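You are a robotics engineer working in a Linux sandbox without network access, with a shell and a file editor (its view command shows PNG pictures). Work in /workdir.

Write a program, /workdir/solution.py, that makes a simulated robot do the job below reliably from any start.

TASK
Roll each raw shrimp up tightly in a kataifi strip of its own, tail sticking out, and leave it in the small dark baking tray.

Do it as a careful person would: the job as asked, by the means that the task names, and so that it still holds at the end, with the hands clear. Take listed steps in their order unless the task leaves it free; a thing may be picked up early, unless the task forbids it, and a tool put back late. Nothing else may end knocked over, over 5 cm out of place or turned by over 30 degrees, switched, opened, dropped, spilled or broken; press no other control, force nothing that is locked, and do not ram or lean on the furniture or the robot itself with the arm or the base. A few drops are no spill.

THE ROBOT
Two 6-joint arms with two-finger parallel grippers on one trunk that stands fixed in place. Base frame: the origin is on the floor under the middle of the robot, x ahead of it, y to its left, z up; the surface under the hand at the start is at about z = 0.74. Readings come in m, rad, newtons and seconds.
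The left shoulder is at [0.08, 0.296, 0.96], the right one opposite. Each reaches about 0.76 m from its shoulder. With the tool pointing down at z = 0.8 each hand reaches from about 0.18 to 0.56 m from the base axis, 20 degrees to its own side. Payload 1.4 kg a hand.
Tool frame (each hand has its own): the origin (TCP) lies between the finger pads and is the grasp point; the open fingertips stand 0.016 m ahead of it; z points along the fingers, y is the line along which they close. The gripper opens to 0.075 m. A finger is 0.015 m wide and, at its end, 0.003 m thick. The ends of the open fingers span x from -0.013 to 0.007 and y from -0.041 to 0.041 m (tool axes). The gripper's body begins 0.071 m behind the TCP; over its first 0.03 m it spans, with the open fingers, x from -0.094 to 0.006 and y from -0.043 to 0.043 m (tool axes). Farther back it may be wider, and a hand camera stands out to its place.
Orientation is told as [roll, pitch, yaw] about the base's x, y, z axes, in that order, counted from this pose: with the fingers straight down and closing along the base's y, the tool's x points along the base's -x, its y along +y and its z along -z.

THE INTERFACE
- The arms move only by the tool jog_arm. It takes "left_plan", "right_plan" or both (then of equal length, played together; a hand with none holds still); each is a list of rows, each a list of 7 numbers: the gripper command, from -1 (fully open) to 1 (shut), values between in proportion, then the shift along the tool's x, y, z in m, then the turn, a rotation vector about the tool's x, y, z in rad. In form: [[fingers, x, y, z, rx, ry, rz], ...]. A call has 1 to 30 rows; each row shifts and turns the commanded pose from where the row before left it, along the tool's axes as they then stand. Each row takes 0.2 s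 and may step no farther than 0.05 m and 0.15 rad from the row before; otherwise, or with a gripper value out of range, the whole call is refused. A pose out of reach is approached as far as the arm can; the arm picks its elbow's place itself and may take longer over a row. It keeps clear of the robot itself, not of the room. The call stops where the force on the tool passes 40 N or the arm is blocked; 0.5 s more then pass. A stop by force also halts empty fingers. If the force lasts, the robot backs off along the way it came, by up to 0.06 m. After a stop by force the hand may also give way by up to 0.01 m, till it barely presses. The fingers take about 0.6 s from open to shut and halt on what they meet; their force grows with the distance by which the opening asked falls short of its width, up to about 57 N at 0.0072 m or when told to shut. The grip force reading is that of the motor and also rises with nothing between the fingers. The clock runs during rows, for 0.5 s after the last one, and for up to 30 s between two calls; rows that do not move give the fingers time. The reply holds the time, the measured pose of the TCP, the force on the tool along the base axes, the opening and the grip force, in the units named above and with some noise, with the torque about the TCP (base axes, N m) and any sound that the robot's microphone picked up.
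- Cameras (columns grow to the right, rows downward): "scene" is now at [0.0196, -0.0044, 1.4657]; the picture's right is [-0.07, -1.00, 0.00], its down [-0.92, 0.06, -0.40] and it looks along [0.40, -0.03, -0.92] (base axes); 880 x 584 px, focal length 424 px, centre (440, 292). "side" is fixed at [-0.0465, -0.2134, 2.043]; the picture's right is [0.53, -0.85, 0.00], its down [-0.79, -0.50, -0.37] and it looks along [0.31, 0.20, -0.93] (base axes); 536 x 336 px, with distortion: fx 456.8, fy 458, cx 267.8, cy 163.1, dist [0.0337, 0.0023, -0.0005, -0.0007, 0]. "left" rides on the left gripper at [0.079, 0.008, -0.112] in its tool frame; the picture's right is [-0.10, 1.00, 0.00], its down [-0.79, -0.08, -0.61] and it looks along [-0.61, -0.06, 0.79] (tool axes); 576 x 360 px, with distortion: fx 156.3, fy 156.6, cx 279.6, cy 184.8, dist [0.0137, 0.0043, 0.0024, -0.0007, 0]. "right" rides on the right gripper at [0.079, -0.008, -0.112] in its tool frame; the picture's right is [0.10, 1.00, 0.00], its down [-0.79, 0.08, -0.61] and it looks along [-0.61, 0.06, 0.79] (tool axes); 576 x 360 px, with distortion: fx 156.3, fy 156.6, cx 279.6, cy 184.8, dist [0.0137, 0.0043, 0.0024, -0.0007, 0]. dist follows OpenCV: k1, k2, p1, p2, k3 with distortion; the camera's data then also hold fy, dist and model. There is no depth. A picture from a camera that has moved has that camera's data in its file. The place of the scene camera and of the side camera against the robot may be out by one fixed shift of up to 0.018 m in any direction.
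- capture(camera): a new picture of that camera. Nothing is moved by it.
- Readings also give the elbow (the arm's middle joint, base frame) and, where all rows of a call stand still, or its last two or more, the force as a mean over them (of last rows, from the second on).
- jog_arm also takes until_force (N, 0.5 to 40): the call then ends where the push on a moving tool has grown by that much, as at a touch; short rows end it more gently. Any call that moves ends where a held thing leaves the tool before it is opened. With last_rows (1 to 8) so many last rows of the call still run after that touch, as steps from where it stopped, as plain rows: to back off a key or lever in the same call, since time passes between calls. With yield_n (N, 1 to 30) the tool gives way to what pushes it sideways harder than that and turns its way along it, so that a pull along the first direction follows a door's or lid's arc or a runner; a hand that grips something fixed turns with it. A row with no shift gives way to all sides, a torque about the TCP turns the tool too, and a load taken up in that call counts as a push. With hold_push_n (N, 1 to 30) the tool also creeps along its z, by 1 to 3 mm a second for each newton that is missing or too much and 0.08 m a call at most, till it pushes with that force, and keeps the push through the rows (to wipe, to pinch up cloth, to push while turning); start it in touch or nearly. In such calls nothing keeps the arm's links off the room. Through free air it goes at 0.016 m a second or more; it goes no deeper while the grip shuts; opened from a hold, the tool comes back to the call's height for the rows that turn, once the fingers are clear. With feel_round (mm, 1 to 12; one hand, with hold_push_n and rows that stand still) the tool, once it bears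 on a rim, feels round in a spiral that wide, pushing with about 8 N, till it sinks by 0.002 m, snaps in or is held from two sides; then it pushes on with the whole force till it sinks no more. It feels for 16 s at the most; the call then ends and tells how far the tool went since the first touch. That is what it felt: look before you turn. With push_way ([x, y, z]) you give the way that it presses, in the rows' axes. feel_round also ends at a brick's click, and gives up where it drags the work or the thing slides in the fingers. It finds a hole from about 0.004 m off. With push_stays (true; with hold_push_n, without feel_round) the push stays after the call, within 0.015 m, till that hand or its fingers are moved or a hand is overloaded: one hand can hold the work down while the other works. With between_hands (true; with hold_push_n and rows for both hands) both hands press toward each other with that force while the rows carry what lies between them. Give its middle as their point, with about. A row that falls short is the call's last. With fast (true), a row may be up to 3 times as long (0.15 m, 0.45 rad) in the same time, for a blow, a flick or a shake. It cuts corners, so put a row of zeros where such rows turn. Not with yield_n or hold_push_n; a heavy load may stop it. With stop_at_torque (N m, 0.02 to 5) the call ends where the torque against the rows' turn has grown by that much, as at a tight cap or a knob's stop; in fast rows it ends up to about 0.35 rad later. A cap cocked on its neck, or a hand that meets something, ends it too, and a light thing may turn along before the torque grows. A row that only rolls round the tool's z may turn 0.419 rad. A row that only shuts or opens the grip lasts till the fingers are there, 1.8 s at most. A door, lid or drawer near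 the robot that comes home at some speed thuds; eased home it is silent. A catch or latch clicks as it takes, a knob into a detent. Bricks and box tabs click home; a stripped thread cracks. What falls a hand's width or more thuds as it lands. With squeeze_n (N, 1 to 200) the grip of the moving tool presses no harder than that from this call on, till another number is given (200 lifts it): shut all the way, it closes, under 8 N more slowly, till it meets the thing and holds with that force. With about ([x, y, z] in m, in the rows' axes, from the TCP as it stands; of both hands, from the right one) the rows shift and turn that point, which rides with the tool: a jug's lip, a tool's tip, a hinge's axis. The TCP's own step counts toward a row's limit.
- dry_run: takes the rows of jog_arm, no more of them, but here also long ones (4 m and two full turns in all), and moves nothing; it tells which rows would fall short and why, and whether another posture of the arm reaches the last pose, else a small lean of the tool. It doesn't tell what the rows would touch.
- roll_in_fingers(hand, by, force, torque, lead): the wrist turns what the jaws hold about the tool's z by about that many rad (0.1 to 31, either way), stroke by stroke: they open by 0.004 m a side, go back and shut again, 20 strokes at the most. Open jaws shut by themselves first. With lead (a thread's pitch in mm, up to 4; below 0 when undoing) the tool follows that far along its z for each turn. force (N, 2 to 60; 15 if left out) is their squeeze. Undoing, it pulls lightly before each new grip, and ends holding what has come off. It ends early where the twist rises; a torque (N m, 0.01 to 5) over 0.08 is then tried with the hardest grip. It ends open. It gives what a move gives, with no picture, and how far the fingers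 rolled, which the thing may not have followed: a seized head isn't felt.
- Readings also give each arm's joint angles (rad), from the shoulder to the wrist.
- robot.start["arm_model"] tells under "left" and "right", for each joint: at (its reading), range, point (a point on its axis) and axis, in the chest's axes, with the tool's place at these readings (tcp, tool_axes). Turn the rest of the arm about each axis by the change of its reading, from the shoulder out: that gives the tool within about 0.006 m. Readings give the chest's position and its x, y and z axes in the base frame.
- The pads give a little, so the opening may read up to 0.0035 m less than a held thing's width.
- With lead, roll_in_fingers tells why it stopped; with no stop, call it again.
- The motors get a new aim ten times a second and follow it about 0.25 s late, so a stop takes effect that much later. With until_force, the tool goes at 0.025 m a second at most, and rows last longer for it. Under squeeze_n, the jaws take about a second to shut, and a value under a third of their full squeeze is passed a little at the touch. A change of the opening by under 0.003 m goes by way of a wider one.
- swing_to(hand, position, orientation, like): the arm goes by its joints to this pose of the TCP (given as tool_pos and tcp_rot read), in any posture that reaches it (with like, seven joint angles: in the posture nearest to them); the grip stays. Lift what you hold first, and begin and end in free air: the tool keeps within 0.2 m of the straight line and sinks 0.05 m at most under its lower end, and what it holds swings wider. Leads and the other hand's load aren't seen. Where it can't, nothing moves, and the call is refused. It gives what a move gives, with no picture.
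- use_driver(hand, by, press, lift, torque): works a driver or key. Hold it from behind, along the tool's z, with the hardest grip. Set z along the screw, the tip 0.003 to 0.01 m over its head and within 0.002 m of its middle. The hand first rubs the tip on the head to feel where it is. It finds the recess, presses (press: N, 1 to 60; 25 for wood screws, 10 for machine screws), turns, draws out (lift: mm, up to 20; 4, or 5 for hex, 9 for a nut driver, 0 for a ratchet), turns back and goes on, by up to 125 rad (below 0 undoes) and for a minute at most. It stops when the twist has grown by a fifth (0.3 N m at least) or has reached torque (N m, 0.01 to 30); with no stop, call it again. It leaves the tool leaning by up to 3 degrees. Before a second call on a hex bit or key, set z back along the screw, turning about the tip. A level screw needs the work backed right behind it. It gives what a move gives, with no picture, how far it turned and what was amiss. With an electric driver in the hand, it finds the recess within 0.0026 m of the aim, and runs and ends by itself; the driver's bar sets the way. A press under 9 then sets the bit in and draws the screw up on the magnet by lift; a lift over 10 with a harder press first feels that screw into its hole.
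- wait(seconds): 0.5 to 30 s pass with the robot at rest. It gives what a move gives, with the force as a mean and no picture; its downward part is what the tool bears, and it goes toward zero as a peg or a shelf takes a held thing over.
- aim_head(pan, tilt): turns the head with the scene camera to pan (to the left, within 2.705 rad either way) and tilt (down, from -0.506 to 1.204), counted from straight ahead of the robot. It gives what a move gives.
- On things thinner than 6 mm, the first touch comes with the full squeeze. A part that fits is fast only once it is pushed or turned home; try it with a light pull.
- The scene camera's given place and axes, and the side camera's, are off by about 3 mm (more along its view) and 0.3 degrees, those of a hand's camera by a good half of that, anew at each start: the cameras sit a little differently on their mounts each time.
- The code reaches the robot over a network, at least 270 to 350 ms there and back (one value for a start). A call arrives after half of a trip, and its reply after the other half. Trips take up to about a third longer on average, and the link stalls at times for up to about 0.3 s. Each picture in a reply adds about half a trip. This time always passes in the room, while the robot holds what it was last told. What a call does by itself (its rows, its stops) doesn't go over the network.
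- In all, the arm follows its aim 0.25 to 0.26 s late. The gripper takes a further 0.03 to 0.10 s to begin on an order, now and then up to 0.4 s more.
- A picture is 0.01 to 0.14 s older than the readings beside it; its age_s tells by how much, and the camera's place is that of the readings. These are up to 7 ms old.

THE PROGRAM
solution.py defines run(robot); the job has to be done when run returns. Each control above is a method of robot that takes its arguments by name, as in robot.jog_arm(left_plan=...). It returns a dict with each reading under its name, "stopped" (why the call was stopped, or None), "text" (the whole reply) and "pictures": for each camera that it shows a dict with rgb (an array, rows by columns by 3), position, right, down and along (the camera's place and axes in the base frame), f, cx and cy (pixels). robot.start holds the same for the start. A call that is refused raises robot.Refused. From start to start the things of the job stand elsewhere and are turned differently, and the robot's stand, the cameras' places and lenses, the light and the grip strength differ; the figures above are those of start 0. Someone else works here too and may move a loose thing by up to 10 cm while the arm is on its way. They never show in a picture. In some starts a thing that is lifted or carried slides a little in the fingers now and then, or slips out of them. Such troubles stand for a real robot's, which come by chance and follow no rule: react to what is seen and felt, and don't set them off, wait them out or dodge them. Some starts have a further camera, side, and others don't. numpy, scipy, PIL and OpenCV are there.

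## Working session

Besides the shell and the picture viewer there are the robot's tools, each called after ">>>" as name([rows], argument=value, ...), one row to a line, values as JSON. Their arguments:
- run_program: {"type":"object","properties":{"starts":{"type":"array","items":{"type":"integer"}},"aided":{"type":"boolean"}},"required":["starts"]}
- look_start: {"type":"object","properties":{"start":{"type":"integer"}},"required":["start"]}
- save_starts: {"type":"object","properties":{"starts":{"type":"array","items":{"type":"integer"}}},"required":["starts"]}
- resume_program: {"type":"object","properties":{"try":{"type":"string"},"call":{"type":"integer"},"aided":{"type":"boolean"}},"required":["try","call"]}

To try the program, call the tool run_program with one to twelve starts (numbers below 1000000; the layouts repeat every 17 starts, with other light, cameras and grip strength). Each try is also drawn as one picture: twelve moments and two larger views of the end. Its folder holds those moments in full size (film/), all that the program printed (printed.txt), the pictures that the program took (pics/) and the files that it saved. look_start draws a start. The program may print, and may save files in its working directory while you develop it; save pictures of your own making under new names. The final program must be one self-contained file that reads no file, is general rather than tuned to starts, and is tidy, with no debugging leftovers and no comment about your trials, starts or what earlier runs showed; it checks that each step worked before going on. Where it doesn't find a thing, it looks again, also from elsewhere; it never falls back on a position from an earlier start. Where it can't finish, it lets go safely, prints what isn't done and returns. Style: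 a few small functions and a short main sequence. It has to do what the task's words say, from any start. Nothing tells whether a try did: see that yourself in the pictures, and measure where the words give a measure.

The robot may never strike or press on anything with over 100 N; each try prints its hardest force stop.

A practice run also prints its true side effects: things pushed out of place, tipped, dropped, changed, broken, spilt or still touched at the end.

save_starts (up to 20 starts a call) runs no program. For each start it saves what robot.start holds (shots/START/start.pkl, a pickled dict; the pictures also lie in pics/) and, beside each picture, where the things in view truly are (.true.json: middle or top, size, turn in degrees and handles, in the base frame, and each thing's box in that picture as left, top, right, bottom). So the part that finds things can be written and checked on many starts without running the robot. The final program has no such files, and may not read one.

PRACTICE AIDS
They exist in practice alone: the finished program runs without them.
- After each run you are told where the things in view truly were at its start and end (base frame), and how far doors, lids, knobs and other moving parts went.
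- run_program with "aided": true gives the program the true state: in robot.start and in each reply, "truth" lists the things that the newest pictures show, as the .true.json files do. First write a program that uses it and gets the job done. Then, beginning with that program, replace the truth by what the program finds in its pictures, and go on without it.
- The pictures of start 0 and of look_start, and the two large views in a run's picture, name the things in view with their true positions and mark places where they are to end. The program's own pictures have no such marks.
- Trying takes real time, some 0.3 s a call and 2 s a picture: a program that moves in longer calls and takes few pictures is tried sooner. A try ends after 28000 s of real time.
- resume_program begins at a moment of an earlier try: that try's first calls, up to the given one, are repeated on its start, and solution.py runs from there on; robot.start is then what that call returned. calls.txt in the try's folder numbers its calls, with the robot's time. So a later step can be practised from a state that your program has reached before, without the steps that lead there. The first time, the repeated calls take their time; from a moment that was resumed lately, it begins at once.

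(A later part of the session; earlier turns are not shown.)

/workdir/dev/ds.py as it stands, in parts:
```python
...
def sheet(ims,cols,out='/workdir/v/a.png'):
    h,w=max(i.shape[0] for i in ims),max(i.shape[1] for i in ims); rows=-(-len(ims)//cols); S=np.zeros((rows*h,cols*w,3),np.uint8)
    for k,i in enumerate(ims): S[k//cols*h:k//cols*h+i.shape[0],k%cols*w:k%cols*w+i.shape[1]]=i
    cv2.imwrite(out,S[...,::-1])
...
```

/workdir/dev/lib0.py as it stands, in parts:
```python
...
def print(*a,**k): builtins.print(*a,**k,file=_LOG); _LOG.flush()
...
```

>>> run_program(starts=[0,18,37,55,5,23,42,60,10,28,47,67], aided=true)

```text
start 0: the program ran to its end; ended at 312 s after 191 calls; force stops 0; side effects: none; picture: runs/053_start0/film.png
truly, at the start (base frame, m): small dark baking tray top [0.34, -0.235, 0.744], turned -90.0 degrees; buttered kataifi strip middle [0.333, 0.093, 0.763], its own corners [[0.219, 0.114, 0.761], [0.218, 0.074, 0.761], [0.449, 0.074, 0.763], [0.449, 0.109, 0.763]], 100% lying open; buttered kataifi strip middle [0.331, -0.037, 0.763], its own corners [[0.216, -0.017, 0.761], [0.217, -0.054, 0.761], [0.445, -0.058, 0.763], [0.448, -0.019, 0.763]], 100% lying open; straightened raw shrimp middle [0.297, 0.328, 0.755], turned -34.0 degrees; straightened raw shrimp middle [0.473, 0.328, 0.75], turned -76.0 degrees; pastry board middle [0.363, 0.027, 0.751], turned -91.0 degrees; blue shrimp dish middle [0.289, 0.304, 0.746], turned -83.0 degrees; small dark baking tray middle [0.34, -0.235, 0.747], turned -90.0 degrees; recipe leaflet middle [0.612, 0.05, 0.873], turned -89.0 degrees
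truly, at the end (base frame, m): small dark baking tray top [0.34, -0.235, 0.744], turned -90.0 degrees; buttered kataifi strip middle [0.321, 0.093, 0.767], its own corners [[0.218, 0.114, 0.761], [0.218, 0.074, 0.761], [0.349, 0.079, 0.766], [0.358, 0.111, 0.776]], 84% lying open; buttered kataifi strip middle [0.321, -0.038, 0.767], its own corners [[0.216, -0.017, 0.761], [0.217, -0.054, 0.761], [0.359, -0.06, 0.776], [0.36, -0.022, 0.767]], 87% lying open; straightened raw shrimp middle [0.378, -0.021, 0.775], turned -92.0 degrees; straightened raw shrimp middle [0.377, 0.116, 0.774], turned -94.0 degrees; blue shrimp dish middle [0.289, 0.304, 0.746], turned -83.0 degrees; small dark baking tray middle [0.34, -0.235, 0.747], turned -90.0 degrees; sealed dough carton middle [0.6, -0.328, 0.765], turned -94.0 degrees; pastry board middle [0.363, 0.027, 0.751], turned -91.0 degrees

start 18: the program ran to its end; ended at 325 s after 187 calls; force stops 0; side effects: none; picture: runs/053_start18/film.png
truly, at the start (base frame, m): small dark baking tray top [0.49, -0.285, 0.744], turned -90.0 degrees; buttered kataifi strip middle [0.483, 0.05, 0.763], its own corners [[0.368, 0.068, 0.761], [0.368, 0.028, 0.761], [0.599, 0.034, 0.763], [0.598, 0.07, 0.763]], 100% lying open; buttered kataifi strip middle [0.484, -0.08, 0.763], its own corners [[0.368, -0.062, 0.761], [0.371, -0.099, 0.761], [0.598, -0.097, 0.763], [0.6, -0.058, 0.763]], 100% lying open; straightened raw shrimp middle [0.324, 0.179, 0.75], turned -88.0 degrees; straightened raw shrimp middle [0.537, 0.289, 0.755], turned -134.0 degrees; pastry board middle [0.515, -0.015, 0.751], turned -89.0 degrees; blue shrimp dish middle [0.536, 0.257, 0.746], turned -112.0 degrees; small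 dark baking tray middle [0.49, -0.285, 0.747], turned -90.0 degrees
truly, at the end (base frame, m): small dark baking tray top [0.49, -0.285, 0.744], turned -90.0 degrees; buttered kataifi strip middle [0.372, 0.049, 0.757], its own corners [[0.269, 0.067, 0.745], [0.269, 0.027, 0.741], [0.404, 0.037, 0.782], [0.412, 0.066, 0.79]], 86% lying open; buttered kataifi strip middle [0.368, -0.077, 0.758], its own corners [[0.271, -0.062, 0.74], [0.273, -0.099, 0.742], [0.397, -0.087, 0.769], [0.392, -0.051, 0.764]], 81% lying open; straightened raw shrimp middle [0.417, -0.051, 0.773], turned -97.0 degrees; straightened raw shrimp middle [0.42, 0.027, 0.775], turned 88.0 degrees; small dark baking tray middle [0.49, -0.285, 0.747], turned -90.0 degrees; blue shrimp dish middle [0.536, 0.257, 0.746], turned -112.0 degrees

start 37: the program ran to its end; ended at 346 s after 203 calls; force stops 0; side effects: none; picture: runs/053_start37/film.png
truly, at the start (base frame, m): small dark baking tray top [0.39, -0.235, 0.744], turned -90.0 degrees; buttered kataifi strip middle [0.331, 0.101, 0.763], its own corners [[0.218, 0.131, 0.761], [0.214, 0.091, 0.761], [0.445, 0.074, 0.763], [0.448, 0.109, 0.763]], 100% lying open; buttered kataifi strip middle [0.319, -0.028, 0.763], its own corners [[0.206, 0.001, 0.761], [0.204, -0.036, 0.761], [0.431, -0.057, 0.763], [0.437, -0.018, 0.763]], 100% lying open; straightened raw shrimp middle [0.261, 0.316, 0.755], turned 139.0 degrees; straightened raw shrimp middle [0.376, 0.314, 0.755], turned 96.0 degrees; pastry board middle [0.356, 0.033, 0.751], turned -95.0 degrees; blue shrimp dish middle [0.304, 0.334, 0.746], turned -88.0 degrees; small dark baking tray middle [0.39, -0.235, 0.747], turned -90.0 degrees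; recipe leaflet middle [0.666, 0.046, 0.873], turned -91.0 degrees
truly, at the end (base frame, m): small dark baking tray top [0.39, -0.235, 0.744], turned -90.0 degrees; buttered kataifi strip middle [0.32, 0.103, 0.767], its own corners [[0.218, 0.131, 0.761], [0.214, 0.091, 0.761], [0.352, 0.085, 0.771], [0.364, 0.119, 0.769]], 87% lying open; buttered kataifi strip middle [0.306, -0.027, 0.767], its own corners [[0.206, 0.001, 0.761], [0.204, -0.036, 0.761], [0.339, -0.048, 0.771], [0.343, -0.016, 0.776]], 83% lying open; straightened raw shrimp middle [0.36, -0.047, 0.775], turned 86.0 degrees; straightened raw shrimp middle [0.372, 0.076, 0.775], turned 84.0 degrees; blue shrimp dish middle [0.304, 0.334, 0.746], turned -88.0 degrees; small dark baking tray middle [0.39, -0.235, 0.747], turned -90.0 degrees; pastry board middle [0.356, 0.033, 0.751], turned -95.0 degrees; sealed dough carton middle [0.65, -0.328, 0.765], turned -94.0 degrees

start 55: the program ran to its end; ended at 320 s after 191 calls; force stops 0; side effects: none; picture: runs/053_start55/film.png
truly, at the start (base frame, m): small dark baking tray top [0.39, -0.285, 0.744], turned -90.0 degrees; buttered kataifi strip middle [0.345, 0.072, 0.763], its own corners [[0.231, 0.097, 0.761], [0.229, 0.057, 0.761], [0.459, 0.049, 0.763], [0.461, 0.085, 0.763]], 100% lying open; buttered kataifi strip middle [0.338, -0.058, 0.763], its own corners [[0.224, -0.033, 0.761], [0.224, -0.071, 0.761], [0.451, -0.082, 0.763], [0.455, -0.043, 0.763]], 100% lying open; straightened raw shrimp middle [0.513, 0.231, 0.75], turned 90.0 degrees; straightened raw shrimp middle [0.391, 0.283, 0.755], turned -66.0 degrees; blue shrimp dish middle [0.383, 0.312, 0.746], turned -96.0 degrees; pastry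 board middle [0.372, 0.005, 0.751], turned -93.0 degrees; small dark baking tray middle [0.39, -0.285, 0.747], turned -90.0 degrees; recipe leaflet middle [0.655, 0.033, 0.873], turned -91.0 degrees
truly, at the end (base frame, m): small dark baking tray top [0.39, -0.285, 0.744], turned -90.0 degrees; buttered kataifi strip middle [0.333, 0.073, 0.767], its own corners [[0.231, 0.097, 0.761], [0.229, 0.057, 0.761], [0.359, 0.056, 0.775], [0.369, 0.087, 0.772]], 83% lying open; buttered kataifi strip middle [0.327, -0.058, 0.767], its own corners [[0.224, -0.033, 0.761], [0.224, -0.071, 0.761], [0.364, -0.082, 0.773], [0.366, -0.044, 0.766]], 85% lying open; straightened raw shrimp middle [0.389, 0.092, 0.775], turned -93.0 degrees; straightened raw shrimp middle [0.383, -0.037, 0.775], turned -91.0 degrees; blue shrimp dish middle [0.383, 0.312, 0.746], turned -96.0 degrees; small dark baking tray middle [0.39, -0.285, 0.747], turned -90.0 degrees; sealed dough carton middle [0.65, -0.378, 0.765], turned -94.0 degrees; pastry board middle [0.372, 0.005, 0.751], turned -93.0 degrees

start 5: the program ran to its end; ended at 339 s after 197 calls; force stops 0; side effects: none; picture: runs/053_start5/film.png
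truly, at the start (base frame, m): small dark baking tray top [0.44, -0.335, 0.744], turned -90.0 degrees; buttered kataifi strip middle [0.381, 0.023, 0.763], its own corners [[0.271, 0.061, 0.761], [0.264, 0.022, 0.761], [0.492, -0.013, 0.763], [0.498, 0.023, 0.763]], 100% lying open; buttered kataifi strip middle [0.36, -0.105, 0.763], its own corners [[0.249, -0.067, 0.761], [0.245, -0.104, 0.761], [0.469, -0.142, 0.763], [0.477, -0.104, 0.763]], 100% lying open; straightened raw shrimp middle [0.41, 0.221, 0.755], turned -42.0 degrees; straightened raw shrimp middle [0.53, 0.255, 0.75], turned 73.0 degrees; blue shrimp dish middle [0.367, 0.244, 0.746], turned -90.0 degrees; pastry board middle [0.401, -0.046, 0.751], turned -100.0 degrees; small dark baking tray middle [0.44, -0.335, 0.747], turned -90.0 degrees; recipe leaflet middle [0.713, 0.026, 0.873], turned -89.0 degrees
truly, at the end (base frame, m): small dark baking tray top [0.44, -0.335, 0.744], turned -90.0 degrees; buttered kataifi strip middle [0.37, 0.024, 0.767], its own corners [[0.271, 0.061, 0.761], [0.264, 0.022, 0.761], [0.41, -0.005, 0.766], [0.405, 0.031, 0.766]], 86% lying open; buttered kataifi strip middle [0.35, -0.103, 0.767], its own corners [[0.249, -0.068, 0.761], [0.245, -0.104, 0.761], [0.387, -0.13, 0.774], [0.394, -0.096, 0.766]], 87% lying open; straightened raw shrimp middle [0.43, 0.04, 0.774], turned -101.0 degrees; straightened raw shrimp middle [0.407, -0.095, 0.775], turned -99.0 degrees; blue shrimp dish middle [0.367, 0.244, 0.746], turned -90.0 degrees; small dark baking tray middle [0.44, -0.335, 0.747], turned -90.0 degrees; pastry board middle [0.401, -0.046, 0.751], turned -100.0 degrees

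start 23: the program ran to its end; ended at 435 s after 258 calls; force stops 0; side effects: none; picture: runs/053_start23/film.png
truly, at the start (base frame, m): small dark baking tray top [0.44, -0.335, 0.744], turned -90.0 degrees; buttered kataifi strip middle [0.383, -0.012, 0.763], its own corners [[0.268, 0.004, 0.761], [0.269, -0.036, 0.761], [0.499, -0.025, 0.763], [0.498, 0.011, 0.763]], 100% lying open; buttered kataifi strip middle [0.388, -0.141, 0.763], its own corners [[0.271, -0.127, 0.761], [0.275, -0.164, 0.761], [0.502, -0.156, 0.763], [0.503, -0.117, 0.763]], 100% lying open; straightened raw shrimp middle [0.428, 0.214, 0.755], turned 86.0 degrees; straightened raw shrimp middle [0.466, 0.187, 0.755], turned -100.0 degrees; pastry board middle [0.417, -0.076, 0.751], turned -88.0 degrees; blue shrimp dish middle [0.402, 0.21, 0.746], turned -97.0 degrees; small dark baking tray middle [0.44, -0.335, 0.747], turned -90.0 degrees; recipe leaflet middle [0.697, 0.074, 0.873], turned -87.0 degrees
truly, at the end (base frame, m): small dark baking tray top [0.44, -0.335, 0.744], turned -90.0 degrees; buttered kataifi strip middle [0.31, -0.016, 0.762], its own corners [[0.212, -0.001, 0.743], [0.214, -0.041, 0.743], [0.336, -0.034, 0.767], [0.335, -0.002, 0.766]], 80% lying open; buttered kataifi strip middle [0.314, -0.141, 0.763], its own corners [[0.22, -0.131, 0.743], [0.226, -0.168, 0.744], [0.332, -0.162, 0.774], [0.331, -0.126, 0.766]], 75% lying open; straightened raw shrimp middle [0.358, 0.007, 0.775], turned -86.0 degrees; straightened raw shrimp middle [0.351, -0.122, 0.774], turned -93.0 degrees; blue shrimp dish middle [0.403, 0.21, 0.746], turned -97.0 degrees; small dark baking tray middle [0.44, -0.335, 0.747], turned -90.0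 degrees; pastry board middle [0.417, -0.076, 0.751], turned -88.0 degrees

start 42: the program ran to its end; ended at 353 s after 209 calls; force stops 0; side effects: none; picture: runs/053_start42/film.png
truly, at the start (base frame, m): small dark baking tray top [0.39, -0.335, 0.744], turned -90.0 degrees; buttered kataifi strip middle [0.368, -0.009, 0.763], its own corners [[0.252, 0.006, 0.761], [0.253, -0.034, 0.761], [0.484, -0.023, 0.763], [0.483, 0.013, 0.763]], 100% lying open; buttered kataifi strip middle [0.372, -0.139, 0.763], its own corners [[0.256, -0.125, 0.761], [0.259, -0.162, 0.761], [0.487, -0.154, 0.763], [0.487, -0.115, 0.763]], 100% lying open; straightened raw shrimp middle [0.335, 0.216, 0.755], turned 37.0 degrees; straightened raw shrimp middle [0.461, 0.174, 0.75], turned -122.0 degrees; blue shrimp dish middle [0.314, 0.199, 0.746], turned -84.0 degrees; pastry board middle [0.401, -0.073, 0.751], turned -88.0 degrees; small dark baking tray middle [0.39, -0.335, 0.747], turned -90.0 degrees; recipe leaflet middle [0.656, -0.032, 0.873], turned -88.0 degrees
truly, at the end (base frame, m): small dark baking tray top [0.39, -0.335, 0.744], turned -90.0 degrees; buttered kataifi strip middle [0.357, -0.01, 0.767], its own corners [[0.252, 0.006, 0.761], [0.253, -0.034, 0.761], [0.398, -0.031, 0.769], [0.387, 0.002, 0.771]], 85% lying open; buttered kataifi strip middle [0.361, -0.141, 0.767], its own corners [[0.256, -0.125, 0.761], [0.259, -0.162, 0.761], [0.403, -0.166, 0.772], [0.398, -0.133, 0.766]], 87% lying open; straightened raw shrimp middle [0.412, 0.01, 0.775], turned -88.0 degrees; straightened raw shrimp middle [0.414, -0.121, 0.775], turned -86.0 degrees; blue shrimp dish middle [0.314, 0.199, 0.746], turned -84.0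 degrees; small dark baking tray middle [0.39, -0.335, 0.747], turned -90.0 degrees; sealed dough carton middle [0.65, -0.428, 0.765], turned -94.0 degrees; pastry board middle [0.401, -0.073, 0.751], turned -88.0 degrees

start 60: the program ran to its end; ended at 378 s after 228 calls; force stops 0; side effects: none; picture: runs/053_start60/film.png
truly, at the start (base frame, m): small dark baking tray top [0.39, -0.335, 0.744], turned -90.0 degrees; buttered kataifi strip middle [0.373, -0.002, 0.763], its own corners [[0.257, 0.017, 0.761], [0.257, -0.024, 0.761], [0.488, -0.018, 0.763], [0.488, 0.018, 0.763]], 100% lying open; buttered kataifi strip middle [0.374, -0.132, 0.763], its own corners [[0.258, -0.114, 0.761], [0.26, -0.151, 0.761], [0.487, -0.149, 0.763], [0.489, -0.11, 0.763]], 100% lying open; straightened raw shrimp middle [0.265, 0.213, 0.75], turned 89.0 degrees; straightened raw shrimp middle [0.537, 0.231, 0.75], turned 84.0 degrees; blue shrimp dish middle [0.39, 0.22, 0.746], turned -90.0 degrees; pastry board middle [0.404, -0.067, 0.751], turned -90.0 degrees; small dark baking tray middle [0.39, -0.335, 0.747], turned -90.0 degrees; recipe leaflet middle [0.656, -0.063, 0.873], turned -91.0 degrees
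truly, at the end (base frame, m): small dark baking tray top [0.39, -0.335, 0.744], turned -90.0 degrees; buttered kataifi strip middle [0.363, -0.002, 0.767], its own corners [[0.257, 0.016, 0.761], [0.258, -0.024, 0.761], [0.402, -0.019, 0.775], [0.4, 0.017, 0.773]], 85% lying open; buttered kataifi strip middle [0.362, -0.133, 0.767], its own corners [[0.258, -0.114, 0.761], [0.26, -0.151, 0.761], [0.405, -0.161, 0.77], [0.39, -0.126, 0.769]], 87% lying open; straightened raw shrimp middle [0.418, 0.02, 0.775], turned -89.0 degrees; straightened raw shrimp middle [0.416, -0.108, 0.775], turned -85.0 degrees; small dark baking tray middle [0.39, -0.335, 0.747], turned -90.0 degrees; blue shrimp dish middle [0.39, 0.22, 0.746], turned -90.0 degrees; sealed dough carton middle [0.65, -0.428, 0.765], turned -94.0 degrees; pastry board middle [0.404, -0.067, 0.751], turned -90.0 degrees

start 10: the program ran to its end; ended at 325 s after 196 calls; force stops 0; side effects: none; picture: runs/053_start10/film.png
truly, at the start (base frame, m): small dark baking tray top [0.39, -0.335, 0.744], turned -90.0 degrees; buttered kataifi strip middle [0.318, 0.009, 0.763], its own corners [[0.201, 0.02, 0.761], [0.204, -0.02, 0.761], [0.434, -0.001, 0.763], [0.432, 0.035, 0.763]], 100% lying open; buttered kataifi strip middle [0.326, -0.121, 0.763], its own corners [[0.21, -0.11, 0.761], [0.214, -0.147, 0.761], [0.441, -0.132, 0.763], [0.441, -0.093, 0.763]], 100% lying open; straightened raw shrimp middle [0.255, 0.18, 0.75], turned -62.0 degrees; straightened raw shrimp middle [0.569, 0.24, 0.75], turned -107.0 degrees; blue shrimp dish middle [0.39, 0.22, 0.746], turned -90.0 degrees; pastry board middle [0.353, -0.054, 0.751], turned -86.0 degrees; small dark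 baking tray middle [0.39, -0.335, 0.747], turned -90.0 degrees; recipe leaflet middle [0.617, -0.04, 0.873], turned -91.0 degrees
truly, at the end (base frame, m): small dark baking tray top [0.39, -0.335, 0.744], turned -90.0 degrees; buttered kataifi strip middle [0.305, 0.008, 0.767], its own corners [[0.201, 0.02, 0.761], [0.204, -0.02, 0.761], [0.333, -0.002, 0.768], [0.34, 0.031, 0.765]], 83% lying open; buttered kataifi strip middle [0.313, -0.118, 0.767], its own corners [[0.209, -0.11, 0.761], [0.214, -0.147, 0.761], [0.348, -0.119, 0.769], [0.347, -0.081, 0.763]], 89% lying open; straightened raw shrimp middle [0.366, -0.095, 0.774], turned -99.0 degrees; straightened raw shrimp middle [0.363, -0.008, 0.775], turned 96.0 degrees; small dark baking tray middle [0.39, -0.335, 0.747], turned -90.0 degrees; blue shrimp dish middle [0.39, 0.22, 0.746], turned -90.0 degrees; sealed dough carton middle [0.65, -0.428, 0.765], turned -94.0 degrees; pastry board middle [0.353, -0.054, 0.751], turned -86.0 degrees

start 28: the program ran to its end; ended at 461 s after 264 calls; force stops 0; side effects: none; picture: runs/053_start28/film.png
truly, at the start (base frame, m): small dark baking tray top [0.44, -0.335, 0.744], turned -90.0 degrees; buttered kataifi strip middle [0.388, -0.001, 0.763], its own corners [[0.272, -0.003, 0.761], [0.279, -0.042, 0.761], [0.505, 0.002, 0.763], [0.499, 0.038, 0.763]], 100% lying open; buttered kataifi strip middle [0.411, -0.129, 0.763], its own corners [[0.294, -0.131, 0.761], [0.303, -0.167, 0.761], [0.526, -0.127, 0.763], [0.522, -0.089, 0.763]], 100% lying open; straightened raw shrimp middle [0.29, 0.175, 0.75], turned -66.0 degrees; straightened raw shrimp middle [0.424, 0.272, 0.755], turned 19.0 degrees; blue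 shrimp dish middle [0.443, 0.225, 0.746], turned -90.0 degrees; pastry board middle [0.43, -0.06, 0.751], turned -80.0 degrees; small dark baking tray middle [0.44, -0.335, 0.747], turned -90.0 degrees
truly, at the end (base frame, m): small dark baking tray top [0.44, -0.335, 0.744], turned -90.0 degrees; buttered kataifi strip middle [0.305, -0.014, 0.76], its own corners [[0.208, -0.012, 0.729], [0.213, -0.052, 0.732], [0.333, -0.022, 0.766], [0.333, 0.01, 0.775]], 81% lying open; buttered kataifi strip middle [0.307, -0.148, 0.758], its own corners [[0.207, -0.147, 0.732], [0.214, -0.183, 0.737], [0.342, -0.158, 0.769], [0.337, -0.125, 0.778]], 79% lying open; straightened raw shrimp middle [0.362, -0.16, 0.775], turned 102.0 degrees; straightened raw shrimp middle [0.363, -0.033, 0.775], turned 103.0 degrees; small dark baking tray middle [0.44, -0.335, 0.747], turned -90.0 degrees; blue shrimp dish middle [0.443, 0.226, 0.746], turned -90.0 degrees; pastry board middle [0.43, -0.06, 0.751], turned -80.0 degrees

start 47: the program ran to its end; ended at 254 s after 153 calls; force stops 0; side effects: none; picture: runs/053_start47/film.png
truly, at the start (base frame, m): small dark baking tray top [0.39, -0.185, 0.744], turned -90.0 degrees; buttered kataifi strip middle [0.36, 0.178, 0.763], its own corners [[0.245, 0.201, 0.761], [0.244, 0.161, 0.761], [0.475, 0.157, 0.763], [0.476, 0.192, 0.763]], 100% lying open; buttered kataifi strip middle [0.355, 0.048, 0.763], its own corners [[0.24, 0.071, 0.761], [0.241, 0.034, 0.761], [0.468, 0.025, 0.763], [0.472, 0.064, 0.763]], 100% lying open; straightened raw shrimp middle [0.335, 0.368, 0.756], turned -42.0 degrees; straightened raw shrimp middle [0.426, 0.38, 0.755], turned -85.0 degrees; blue shrimp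 dish middle [0.392, 0.376, 0.746], turned -81.0 degrees; pastry board middle [0.388, 0.112, 0.751], turned -92.0 degrees; small dark baking tray middle [0.39, -0.185, 0.747], turned -90.0 degrees; recipe leaflet middle [0.65, 0.107, 0.873], turned -88.0 degrees
truly, at the end (base frame, m): small dark baking tray top [0.39, -0.185, 0.744], turned -90.0 degrees; buttered kataifi strip middle [0.348, 0.177, 0.767], its own corners [[0.245, 0.201, 0.761], [0.244, 0.161, 0.761], [0.393, 0.156, 0.769], [0.381, 0.182, 0.766]], 84% lying open; buttered kataifi strip middle [0.346, 0.048, 0.767], its own corners [[0.24, 0.071, 0.761], [0.241, 0.034, 0.761], [0.384, 0.028, 0.778], [0.382, 0.067, 0.78]], 88% lying open; straightened raw shrimp middle [0.4, 0.07, 0.774], turned -90.0 degrees; straightened raw shrimp middle [0.404, 0.199, 0.774], turned -88.0 degrees; blue shrimp dish middle [0.392, 0.376, 0.746], turned -81.0 degrees; small dark baking tray middle [0.39, -0.185, 0.747], turned -90.0 degrees; sealed dough carton middle [0.65, -0.278, 0.765], turned -94.0 degrees; pastry board middle [0.388, 0.112, 0.751], turned -92.0 degrees

start 67: the program ran to its end; ended at 270 s after 159 calls; force stops 0; side effects: kw strip is still touched; picture: runs/053_start67/film.png
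truly, at the start (base frame, m): small dark baking tray top [0.34, -0.285, 0.744], turned -90.0 degrees; buttered kataifi strip middle [0.296, 0.056, 0.763], its own corners [[0.181, 0.077, 0.761], [0.18, 0.037, 0.761], [0.411, 0.038, 0.763], [0.412, 0.073, 0.763]], 100% lying open; buttered kataifi strip middle [0.294, -0.073, 0.763], its own corners [[0.179, -0.053, 0.761], [0.18, -0.09, 0.761], [0.408, -0.094, 0.763], [0.41, -0.055, 0.763]], 100% lying open; straightened raw shrimp middle [0.239, 0.249, 0.755], turned 101.0 degrees; straightened raw shrimp middle [0.442, 0.348, 0.75], turned -69.0 degrees; pastry board middle [0.326, -0.009, 0.751], turned -91.0 degrees; blue shrimp dish middle [0.245, 0.277, 0.746], turned -83.0 degrees; small dark baking tray middle [0.34, -0.285, 0.747], turned -90.0 degrees; recipe leaflet middle [0.6, 0.058, 0.873], turned -89.0 degrees
truly, at the end (base frame, m): small dark baking tray top [0.34, -0.285, 0.744], turned -90.0 degrees; buttered kataifi strip middle [0.299, 0.29, 0.877], its own corners [[0.281, 0.313, 0.764], [0.311, 0.288, 0.76], [0.295, 0.262, 0.989], [0.291, 0.295, 0.986]], 10% lying open; buttered kataifi strip middle [0.283, -0.073, 0.767], its own corners [[0.179, -0.053, 0.761], [0.18, -0.09, 0.761], [0.323, -0.09, 0.767], [0.321, -0.053, 0.771]], 86% lying open; straightened raw shrimp middle [0.34, -0.093, 0.775], turned 88.0 degrees; straightened raw shrimp middle [0.241, 0.132, 0.773], turned -134.0 degrees; small dark baking tray middle [0.34, -0.285, 0.747], turned -90.0 degrees; blue shrimp dish middle [0.245, 0.277, 0.746], turned -83.0 degrees; sealed dough carton middle [0.6, -0.378, 0.765], turned -94.0 degrees; pastry board middle [0.326, -0.009, 0.751], turned -91.0 degrees; recipe leaflet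 middle [0.6, 0.058, 0.873], turned -89.0 degrees
```

```bash
cd /workdir; cat > dev/ft.py <<'E'
import re,sys,glob
rows=[]
for run in sys.argv[1:]:
  for f in sorted(glob.glob('/workdir/runs/%s_start*'%run)):
    var=''; 
    for l in open(f+'/log.txt'):
        if l.startswith('{'): var=re.sub(r"[{}' ]","",l.strip())
        if l.startswith('laid'): laid=re.search(r' r(\d+)',l); laid=laid[1] if laid else '?'
        if l.startswith('pinch floor'): pf=l.split()[2]
        if l.startswith('held'): h=l.split(); h=' '.join([h[1][0],h[3],h[5],h[11]]) if len(h)>11 else l
        if l.startswith('wrapped'): w=l.split(); w=' '.join([w[2],w[5],*w[8:11]])
        if l.startswith('folded'): o=l.split(); rows.append((var,f.split('start')[-1],laid,pf,h,'|',w,'|',*o[5:8]))
        if re.match('STUCK|STOP|NONE|Trace',l): rows.append((var,f.split('start')[-1],l.strip()[:100]))
for r in sorted(rows): print(*r)
E
python3 dev/ft.py 053; tail -12 runs/053_start67/log.txt | cut -c1-170; cd dev; python3 - <<'E'
import glob,cv2,numpy as np
from ds import sheet
ims=[cv2.resize(cv2.imread(f)[...,::-1],(240,216)) for f in sorted(glob.glob('/workdir/runs/053_*/snap*.png'))]
sheet(ims,6)
E
```

```text
wipe:0,taut:-0.002 0 73 -1.7 l 5 W2.4 r64 | W2.1 tip93,46 a202 r39 o-4 | a278 r22 o0
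wipe:0,taut:-0.002 10 72 -1.4 l 5 W2.1 r66 | W2.0 tip88,48 a206 r44 o6 | a289 r26 o-3
wipe:0,taut:-0.002 37 73 -2.2 r 5 W3.0 r64 | W2.5 tip93,47 a203 r38 o10 | a274 r20 o8
wipe:0,taut:-0.002 42 73 0.1 r 5 W2.2 r67 | W1.4 tip92,47 a216 r41 o3 | a292 r16 o7
wipe:0,taut:-0.002 47 71 2.4 l 20 W1.9 r66 | W1.9 tip87,45 a211 r30 o4 | a254 r18 o2
wipe:0,taut:-0.002 55 73 0.4 l 5 W2.2 r69 | W1.9 tip94,47 a197 r36 o-3 | a274 r24 o1
wipe:0,taut:-0.002 67 71 -1.4 l 5 W1.6 r64 | W0.0 tip89,44 a199 r33 o10 | a186 r55 o8
wipe:0,taut:0.002 0 70 -1.1 r 5 W2.1 r67 | W1.8 tip80,41 a207 r28 o-2 | a281 r18 o-1
wipe:0,taut:0.002 10 71 -1.1 r 5 W2.2 r64 | W2.0 tip85,43 a210 r38 o-7 | a284 r18 o-4
wipe:0,taut:0.002 23 71 0.8 r 5 W2.0 r65 | W1.8 tip81,41 a202 r36 o1 | a289 r26 o3
wipe:0,taut:0.002 42 72 1.6 r 25 W2.5 r67 | W2.2 tip88,46 a201 r36 o2 | a284 r21 o3
wipe:0,taut:0.002 5 70 -1.0 r 5 W2.2 r64 | W1.8 tip82,41 a203 r32 o-3 | a290 r14 o-1
wipe:1,taut:-0.002 18 72 -0.9 l 10 W1.9 r65 | W1.3 tip88,44 a218 r37 o-5 | a229 r17 o-4
wipe:1,taut:-0.002 28 73 -2.0 l 5 W2.2 r67 | W1.9 tip91,48 a202 r36 o-5 | a281 r24 o-11
wipe:1,taut:-0.002 5 71 -0.0 r 25 W1.9 r63 | W1.9 tip86,46 a208 r40 o7 | a295 r19 o10
wipe:1,taut:-0.002 55 72 -0.4 r 5 W2.2 r70 | W1.9 tip89,47 a210 r36 o2 | a288 r18 o6
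wipe:1,taut:-0.002 60 71 -0.5 r 5 W2.6 r68 | W2.1 tip87,43 a203 r35 o8 | a285 r21 o15
wipe:1,taut:-0.002 60 NONE shrimp 14
wipe:1,taut:-0.002 67 69 -1.4 r 5 W1.9 r66 | W1.6 tip87,45 a206 r41 o3 | a288 r20 o-0
wipe:1,taut:0.002 18 71 -0.9 r 15 W2.9 r70 | W2.2 tip89,44 a200 r35 o11 | a262 r25 o12
wipe:1,taut:0.002 23 72 -0.5 r 5 W1.8 r69 | W1.3 tip86,42 a219 r28 o-2 | a282 r19 o0
wipe:1,taut:0.002 28 72 -0.8 r 5 W2.9 r64 | W2.6 tip91,43 a205 r36 o1 | a275 r18 o-1
wipe:1,taut:0.002 37 72 -1.5 l 5 W2.3 r64 | W2.1 tip86,43 a208 r32 o2 | a287 r17 o-3
wipe:1,taut:0.002 47 72 0.4 l 5 W2.2 r67 | W1.9 tip86,42 a201 r36 o4 | a290 r19 o10
wipe:1,taut:0.002 60 69 0.4 l 20 W1.8 r66 | W1.0 tip82,42 a189 r34 o-3 | a273 r17 o0
wrapped 40 W1.6 S0 w2 tip87,45 s75,-2,12 y0 a206 r41 o3 L161,2,-1
folded w75 tip69,59 s75,-2,13 y-1 a288 r20 o-0 L161,2,-1
{'wipe': 0, 'taut': -0.002}
lane [[5.0, -1.0, 1.0], [236.0, 1.0, -1.0]] t174
pick left [-68.   0.  10.] floor -4.6 z7.4 w21.1 w21.1
z-0.1 F2 s-5,6,15.0 n231 | z49.2 F-3 s-4,6,11.0 n231
laid [71. -4.] w75 tip70,61 s77,-9,11 y0 a82 r71 o7 L160,10,-1
again [ 0. -3.] -6.0
pinch floor -1.4
held left -5 5 over0 W1.6 w2 tip11,2 s75,-7,11 y1 a86 r64 o11 L162,11,-1
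wrapped 40 W0.0 S0 w0 tip89,44 s90,-8,12 y-3 a199 r33 o10 L147,12,-1
folded w75 tip71,60 s117,-6,11 y-9 a186 r55 o8 L120,9,-1
```

View /workdir/v/a.png

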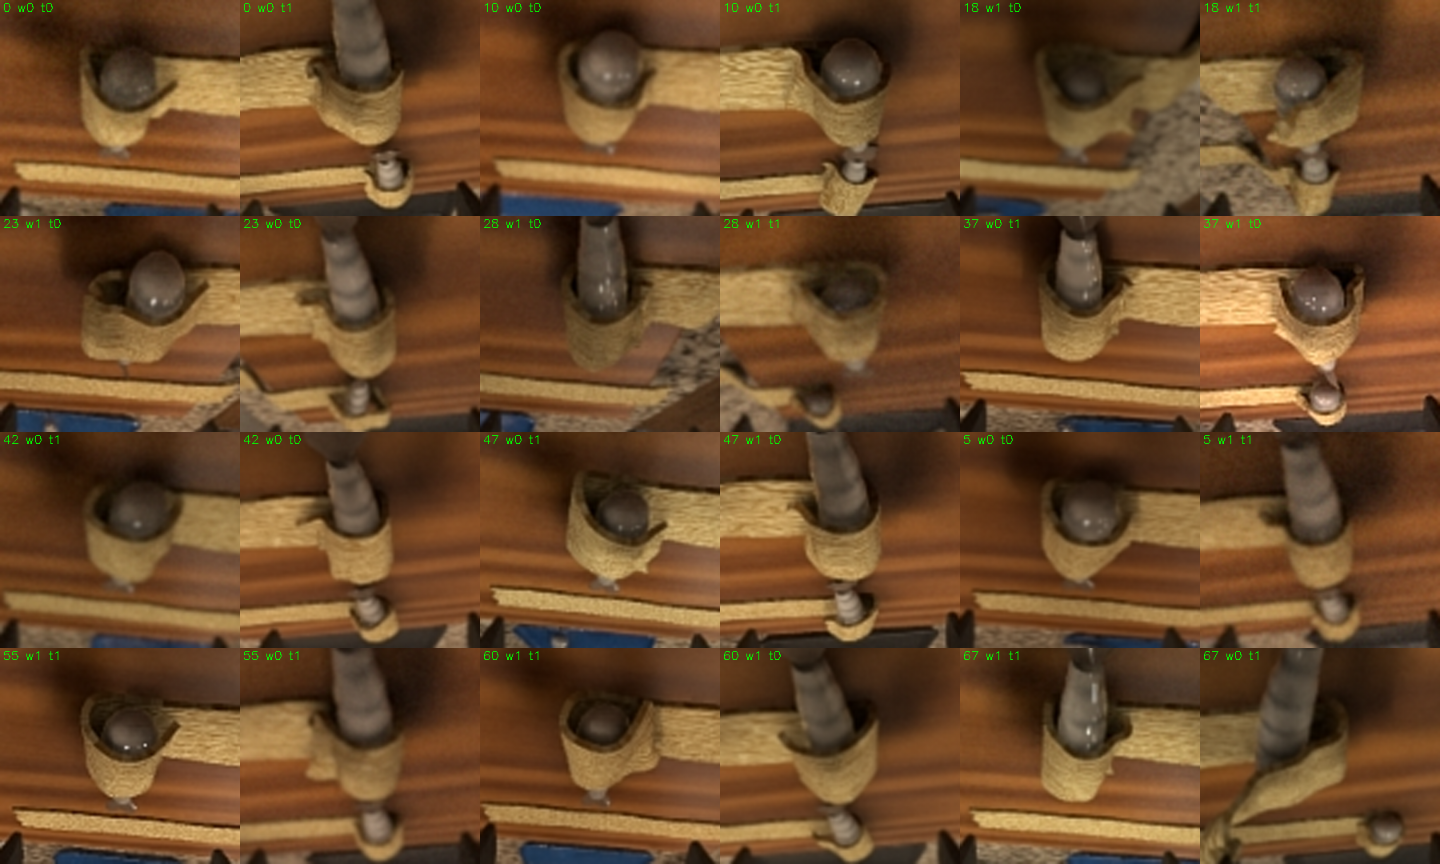

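```bash
cd /workdir; grep -l "^carry" runs/0[3-5]*/log.txt | wc -l; grep -h "^carry" runs/0[3-5]*/log.txt | wc -l; for f in $(grep -l "left the tool" runs/0[3-5]*/log.txt); do awk -v f=$f '/left the tool/{print f, "|", substr(prev,1,60), "|", substr($0,1,40)} {prev=$0}' $f; done | grep -v "| pick\|| lane\|| draw\|| z\|pick " | cut -c1-170
```

```text
145
272
runs/030_start23/log.txt |  turned w16 tip12,12 F2 s13,-3,11 y6 t122 a255 r12 o-38 L94, | STOP right stopped in row 10 (right hand
runs/030_start24/log.txt |   in w30 tip22,12 F1 s6,8,11 y0 t71 a135 r1 o57 L87,8,1 | STOP right stopped in row 8 (right hand)
runs/032_start0/log.txt | pinched w18 tip-2,18 s-2,-1,13 y2 a177 r19 o8 L166,-8,-3 | STOP right stopped in row 6 (right hand)
runs/032_start10/log.txt | pinched w25 tip-3,13 s1,-2,14 y0 a199 r19 o3 L162,3,-0 | STOP left stopped in row 10 (left hand):
runs/032_start16/log.txt | w17.3 | STOP left stopped in row 4 (left hand): 
runs/034_start0/log.txt | held right -5 5 over-215 w2 tip10,3 s74,8,13 y6 a84 r67 o-0  | STOP right stopped in row 5 (right hand)
runs/034_start0/log.txt | pinch floor -0.7 | STOP right stopped in row 10 (right hand
runs/034_start3/log.txt | pinch floor -0.5 | STOP right stopped in row 10 (right hand
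runs/035_start0/log.txt | pinch floor -1.2 | STOP right stopped in row 10 (right hand
runs/035_start5/log.txt | held right -5 5 over-216 w3 tip10,2 s73,-10,13 y-5 a85 r68 o | STOP right stopped in row 6 (right hand)
runs/035_start7/log.txt | pinched w22 tip-1,9 s12,-1,10 y2 a182 r32 o-7 L164,16,0 | STOP right stopped in row 6 (right hand)
runs/037_start17/log.txt | pinched w28 tip22,16 s35,5,14 y-10 a105 r10 o8 L119,-4,-0 | STOP right stopped in row 5 (right hand)
runs/037_start25/log.txt | pinch floor -1.1 | STOP right stopped in row 10 (right hand
runs/037_start25/log.txt | pinched w26 tip7,12 s5,-4,15 y-2 a276 r22 o-4 L137,1,-1 | STOP right stopped in row 13 (right hand
runs/037_start28/log.txt | pinched w24 tip19,20 s19,7,15 y-4 a97 r12 o8 L98,-3,1 | STOP right stopped in row 5 (right hand)
runs/038_start22/log.txt | held right -5 5 over-216 w2 tip10,3 s77,13,13 y0 a79 r63 o-3 | STOP right stopped in row 10 (right hand
runs/038_start22/log.txt | pinch floor -0.5 | STOP right stopped in row 10 (right hand
runs/039_start18/log.txt |   rode 22 w32 tip22,12 s16,18,12 y5 a151 r11 o-7 L51,-31,3 | STOP right stopped in row 1 (right hand)
runs/039_start25/log.txt | carry right [-15.   0.  42.  10.] floor 1.7 | STOP right stopped in row 2 (right hand)
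runs/039_start26/log.txt | pinch floor -0.5 | STOP right stopped in row 10 (right hand
runs/039_start30/log.txt | pinched w26 tip3,10 s10,4,14 y-3 a215 r17 o5 L161,4,1 | STOP right stopped in row 11 (right hand
runs/039_start31/log.txt | pinch floor -1.0 | STOP right stopped in row 10 (right hand
runs/039_start31/log.txt | held right -5 5 over-217 w3 tip8,3 s66,-2,13 y1 a82 r68 o-1  | STOP right stopped in row 5 (right hand)
runs/039_start34/log.txt | pinch floor -0.8 | STOP right stopped in row 10 (right hand
runs/039_start34/log.txt | pinch floor -1.0 | STOP left stopped in row 10 (left hand):
runs/040_start57/log.txt | pinched w28 tip8,10 s3,-15,12 y-7 a287 r28 o14 L140,-3,0 | STOP right stopped in row 13 (right hand
runs/048_start30/log.txt | pinched w25 tip3,6 s11,14,15 y0 a216 r13 o4 L161,11,1 | STOP right stopped in row 10 (right hand
runs/052_start70/log.txt |   rode 22 w31 tip21,13 s24,-33,12 y3 a33 r9 o20 L127,-38,13 | STOP right stopped in row 2 (right hand)
```

```bash
cd /workdir; echo "pick slips:"; for r in 040 047 048 052 053; do for f in runs/${r}_*; do n=$(grep -c "^pick" $f/log.txt); s=$(grep "^pick" $f/log.txt | grep -c "left the tool"); t=$(grep -v "^pick" $f/log.txt | grep -c "left the tool"); [ $((s+t)) -gt 0 ] && echo -n "${f##*/}:$s+$t/$n  "; done; echo; done
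```

```text
pick slips:
040_start51:0+1/6  040_start57:0+1/3  
047_start24:2+0/5  
048_start30:0+1/2  048_start36:1+0/4  048_start40:1+0/3  
052_start70:1+1/4  052_start79:1+0/6  052_start80:1+0/4  
053_start28:2+0/7  
```

```bash
cd /workdir; for f in 040_start57 048_start30 039_start30 037_start25; do echo == $f; grep -B3 -A6 "left the tool" runs/$f/log.txt | cut -c1-130 | tail -11; done; grep -B4 -A3 STOP runs/048_start30/calls.log | cut -c1-160 | head -30
```

```text
== 040_start57
tray floor -1.0
carry right [-15.   0.  42.  10.] floor 0.5
pinched w28 tip8,10 s3,-15,12 y-7 a287 r28 o14 L140,-3,0
STOP right stopped in row 13 (right hand): the held thing left the tool; the commanded pose is now th []
over w0 tip31,25 s8,19,23 y-88 a155 r6 o21 L-29,-2,13
STUCK the folded shrimp slipped out of the fingers
pick left [85.  0. 10.] floor -1.1 z5.6 w21.4 w21.4
z0.4 F2 s-6,0,18.0 n230 | z47.5 F-2 s-6,-2,13.0 n230
laid [76.  3.] w75 tip76,59 s72,0,13 y0 a79 r76 o-6 L155,-3,1
STOP right stopped in row 20 (right hand): the arm was blocked (arm near the robot's body); the comma []
== 048_start30
tray floor -3.5
carry right [-5.  0. 42. 15.] floor -2.4
pinched w25 tip3,6 s11,14,15 y0 a216 r13 o4 L161,11,1
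STOP right stopped in row 10 (right hand): the held thing left the tool; the commanded pose is now th []
over w0 tip21,26 s390,38,32 y58 a94 r141 o-47 L-128,-53,23
STUCK the folded shrimp slipped out of the fingers
pick left [-120.    0.   10.] floor 1.0 z5.0 w20.6 w20.6
z-0.5 F0 s-9,-3,15.0 n231 | z49.8 F-1 s-9,-5,13.0 n231
laid [69. -2.] w75 tip71,62 s77,3,13 y1 a80 r70 o3 L162,6,-1
again [-1. -2.] 0.0
== 039_start30
tray floor -4.2
carry right [-5.  0. 42. 20.] floor -1.6
pinched w26 tip3,10 s10,4,14 y-3 a215 r17 o5 L161,4,1
STOP right stopped in row 11 (right hand): the held thing left the tool; the commanded pose is now th []
over w0 tip26,25 s297,21,32 y24 a75 r84 o-75 L-48,-36,23
STUCK the folded shrimp slipped out of the fingers
pick left [-153.    0.   10.] floor 1.0 z4.5 w21.2 w21.2
z-0.0 F1 s-10,-5,18.0 n231 | z51.1 F-2 s-11,-6,12.0 n231
laid [67. -0.] w74 tip68,63 s76,6,12 y0 a81 r69 o1 L163,4,-1
pinch floor -0.7
== 037_start25
STOP right stopped in row 10 (right hand): the held thing left the tool; the commanded pose is now th []
held right -5 5 over-215 w3 tip9,3 s68,-10,13 y0 a86 r66 o1 L159,0,-1
brushed w60 tip123,26 s77,-11,13 y0 a267 r26 o-8 L150,0,-1
folded w75 tip69,61 s80,-11,13 y0 a273 r27 o-6 L147,1,-1
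tray floor -1.3
carry right [-5.  0. 42. 10.] floor -0.4
swept w31 tip7,13 s6,-5,17 y-3 a289 r24 o-4 L137,2,-1
pinched w26 tip7,12 s5,-4,15 y-2 a276 r22 o-4 L137,1,-1
STOP right stopped in row 13 (right hand): the held thing left the tool; the commanded pose is now th []
over w0 tip31,23 s194,9,7 y0 a242 r61 o13 L45,-35,20
STUCK the folded shrimp slipped out of the fingers
202.2 r n3 [409.9  64.3 807.4] [85. -5. 15.] q [ 46.  53.  61.  53.  77. -39.] F [2. 1. 1.] w56.0 [ -9. -14. -32.] 
206.8 r n16 [411.1  61.  766.1] [85. -5. 15.] q [ 46.  56.  65.  46.  78. -39.] F [-5. -4.  2.] w33.1 [-10. -11.   9.] 
208.5 r n2 [410.8  60.5 765.5] [85. -5. 15.] q [ 46.  56.  65.  46.  78. -39.] F [-4. -4. -0.] w25.0 [ -9. -10.  10.] 
211.7 r n12 [385.8  66.  946.9] [85. -5. 15.] q [ 49.  50.  34.  82.  78. -37.] F [-3. -4. -1.] w25.0 [-11. -10.   8.] 
214.5 r n15 [376.2  -3.  955. ] [36. -1. 11.] q [45. 30. 66. 68. 92.  7.] F [-3. -2. -2.] w1.6 STOP
220.6 r n26 [ 350.5 -244.2  766.1] [ 4. 42. 14.] q [ 36.  34. 121.  31. 134.  28.] F [ 2.  2. -2.] w0.0 
222.2 r n2 [ 350.2 -244.5  766.1] [ 4. 42. 14.] q [ 36.  34. 121.  31. 134.  28.] F [ 1.  2. -2.] w49.8 
223.7 l n2 [308.2 462.3 980.3] [-0. -1.  1.] q [-27.  15.  84.  86.  90. -28.] F [ 0. -0.  0.] w50.0 
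```

```bash
cd /workdir; for f in runs/052_start* runs/048_start* runs/047_start*; do awk -v s=${f##*/} '/^carry left/{on=1; c=$0; sub(/floor.*/,"",c); sub(/carry left/,"",c); gsub(/[. ]+/," ",c)} on&&/^pinched/{p=$5" "$6" "$8" "$9} on&&/^over/{o=$5" "$6" "$9} on&&/^left/{print s,c,"|",p,"|",o,"|",$5,$6,$7,$8,$9; on=0}' $f/log.txt; done
```

```text
052_start68  [-15 0 -35 -10 10 ]  | y0 a281 o-2 L158,-7,-0 | y5 a286 L149,-12,-21 | y0 a273 r20 o-4 L152,-9,-20
052_start69  [-15 0 -35 -10 15 ]  | y0 a246 o1 L154,4,-18 | y6 a257 L165,6,1 | y4 a254 r14 o3 L167,7,1
052_start70  [ -5 0 -35 -10 25 ]  | y0 a241 o10 L134,-2,-54 | y9 a208 L159,-20,18 | y3 a258 r9 o18 L138,-83,-17
052_start73  [ 0 0 -35 -10 10 ]  | y0 a248 o8 L158,6,-0 | y8 a243 L165,-23,2 | y2 a206 r16 o8 L172,-23,3
052_start74  [-15 0 -35 -10 10 ]  | y4 a224 o5 L152,-6,-19 | y11 a221 L160,-24,1 | y9 a219 r17 o8 L163,-24,1
052_start75  [-15 -15 -35 -10 15 ]  | y0 a285 o1 L90,-11,-78 | y4 a289 L161,-16,5 | y3 a284 r17 o4 L164,-14,5
052_start76  [ 0 20 -35 -10 10 ]  | y1 a270 o2 L162,-1,-0 | y4 a259 L164,-14,1 | y0 a277 r12 o2 L168,-15,1
052_start77  [ -5 0 -35 -10 10 ]  | y0 a229 o5 L164,4,-0 | y1 a229 L161,-12,1 | y0 a220 r16 o4 L168,-10,1
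052_start79  [-15 -15 -35 -10 10 ]  | y1 a156 o0 L149,2,-15 | y0 a158 L153,-1,2 | y0 a156 r18 o-2 L159,-1,2
052_start80  [-15 0 -20 -10 10 ]  | y4 a257 o-3 L138,-2,-46 | y9 a258 L156,14,-21 | y7 a253 r14 o-2 L160,12,-21
052_start81  [-10 0 -20 -10 10 ]  | y0 a285 o-3 L158,14,-0 | y6 a286 L123,-8,-21 | y4 a280 r14 o-3 L133,-10,-21
052_start83  [-15 -15 -35 -10 10 ]  | y0 a282 o2 L86,5,-91 | y4 a289 L161,-12,2 | y2 a280 r14 o1 L164,-16,2
048_start25  [ -5 -35 -10 15 ]  | y0 a292 o1 L161,1,-0 | y5 a289 L166,-20,1 | y1 a291 r16 o0 L164,-19,1
048_start28  [-15 0 5 10 ]  | y3 a295 o-1 L159,-8,0 | y6 a317 L135,3,1 | y8 a297 r19 o-1 L149,1,1
048_start29  [-15 0 -10 10 ]  | y0 a298 o-4 L153,-5,-0 | y7 a304 L129,15,1 | y11 a234 r20 o2 L151,13,1
048_start30  [ -5 -20 -10 25 ]  | y-13 a140 o-22 L169,6,-1 | y-5 a122 L161,-30,-20 | y-4 a142 r13 o-3 L167,-29,-20
048_start32  [-15 0 -10 10 ]  | y1 a296 o-9 L158,2,0 | y6 a302 L134,18,1 | y0 a273 r18 o-8 L150,9,1
048_start34  [-10 -20 -10 10 ]  | y0 a301 o3 L158,8,-0 | y7 a296 L159,-8,1 | y2 a294 r15 o3 L161,-10,1
048_start35  [-15 0 5 10 ]  | y2 a231 o2 L166,-4,1 | y9 a255 L142,-12,1 | y0 a234 r15 o2 L156,-12,1
048_start40  [-15 0 -10 10 ]  | y4 a255 o-0 L151,0,1 | y7 a256 L142,-8,2 | y3 a245 r17 o-1 L157,-7,2
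048_start41  [-15 0 5 10 ]  | y2 a282 o9 L152,1,1 | y6 a306 L131,-10,1 | y1 a292 r17 o9 L143,-9,2
048_start51  [-10 -20 -10 10 ]  | y2 a274 o3 L158,1,0 | y6 a270 L159,-9,1 | y4 a272 r13 o6 L159,-12,1
047_start13  [ -5 -20 -10 10 ]  | y3 a300 o-1 L157,0,-0 | y4 a297 L136,-5,-16 | y0 a275 r17 o-4 L149,-8,-16
047_start17  [-10 -20 -10 10 ]  | y-3 a268 o-23 L159,23,-1 | y3 a279 L152,3,1 | y-8 a270 r15 o-24 L163,9,1
047_start18  [-15 0 5 10 ]  | y-1 a299 o1 L160,4,1 | y6 a320 L140,-4,1 | y9 a318 r18 o1 L151,-3,1
047_start19  [-15 0 20 15 ]  | y-2 a282 o-2 L145,-2,2 | y9 a320 L129,7,1 | y8 a283 r27 o4 L146,4,1
047_start20  [-10 -20 -10 10 ]  | y1 a265 o3 L165,4,-0 | y6 a270 L143,-5,-18 | y0 a270 r13 o2 L157,-3,-18
047_start21  [ -5 -20 -10 10 ]  | y0 a289 o4 L155,-2,-1 | y6 a283 L155,-16,1 | y1 a283 r16 o4 L158,-10,1
047_start24  [-15 0 5 10 ]  | y1 a289 o-4 L151,-0,1 | y8 a313 L124,-1,2 | y-1 a280 r26 o-4 L138,-1,5
047_start27  [-10 -35 -10 10 ]  | y-1 a281 o1 L159,-7,-0 | y4 a291 L162,-16,1 | y-6 a282 r14 o-0 L162,-12,1
047_start5  [ -5 -35 -10 20 ]  | y3 a299 o13 L154,-1,-0 | y7 a302 L155,-7,1 | y1 a277 r20 o13 L159,-9,1
047_start6  [-15 0 -10 10 ]  | y0 a294 o-5 L158,-0,-1 | y6 a297 L140,3,1 | y5 a255 r21 o-1 L148,-2,1
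047_start8  [ -5 -35 -10 20 ]  | y0 a300 o3 L155,13,-1 | y7 a300 L163,-20,1 | y-2 a289 r18 o2 L165,-15,1
```

```bash
cd /workdir/dev; python3 - <<'E'
import glob,cv2,numpy as np
from ds import sheet
ims=[cv2.resize(cv2.imread(f)[...,::-1],(240,216)) for f in sorted(glob.glob('/workdir/runs/052_*/snap*.png'))]
sheet(ims,6)
E
grep -A22 "^carry right" ../runs/052_start75/log.txt | tail -23 | cut -c1-120
```

```text
drawn [110.  -1.]
lane [[7.0, 9.0, 1.0], [175.0, 7.0, -79.0]] t413
--
carry right [-15.   0. -35.  42.  10.] floor 1.7
pinched w25 tip4,9 s8,-15,10 y3 a284 r17 o3 L160,-15,3
over w25 tip15,22 s21,-16,26 y3 a343 r19 o5 L144,2,18
down w25 tip-3,18 s2,-14,23 y3 a334 r16 o7 L149,-3,9
left w60 tip23,39 s2,-14,14 y0 a295 r13 o4 L150,-3,9
lean 10
c w-11 s14,-4 l175 r13.5 T g15 z12 a294 L150,8 i-4 o6 y-2
  rode 22 w31 tip25,16 s33,-24,16 y9 a61 r11 o2 L123,-13,9
  back w26 tip20,16 s27,-30,16 y13 a128 r13 o1 L109,-8,7
c w+8 s8,6 l158 r13.6 T g20 z15 a124 L108,5 i-3 o32 y15
  rode 22 w31 tip24,15 s28,-24,15 y26 a245 r11 o11 L85,1,7
  back w23 tip20,18 s27,-25,21 y9 a345 r13 o9 L53,-8,7
c w-1 s13,0 l64 r14.9 T g21 z14 a309 L60,5 i-7 o21 y12
  rode 24 w34 tip26,16 s30,-23,16 y11 a68 r12 o6 L31,-17,7
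  back w28 tip21,17 s27,-27,17 y16 a133 r13 o6 L6,-25,3
c w+2 s11,-33 l22 r15.4 T g25 z14 a133 L2,1 i-9 o27 y7
t703
check
lean 5
c w+0 s11,1 l22 r16.5 T g23 z18 a112 L10,2 i-3 o9 y9
```

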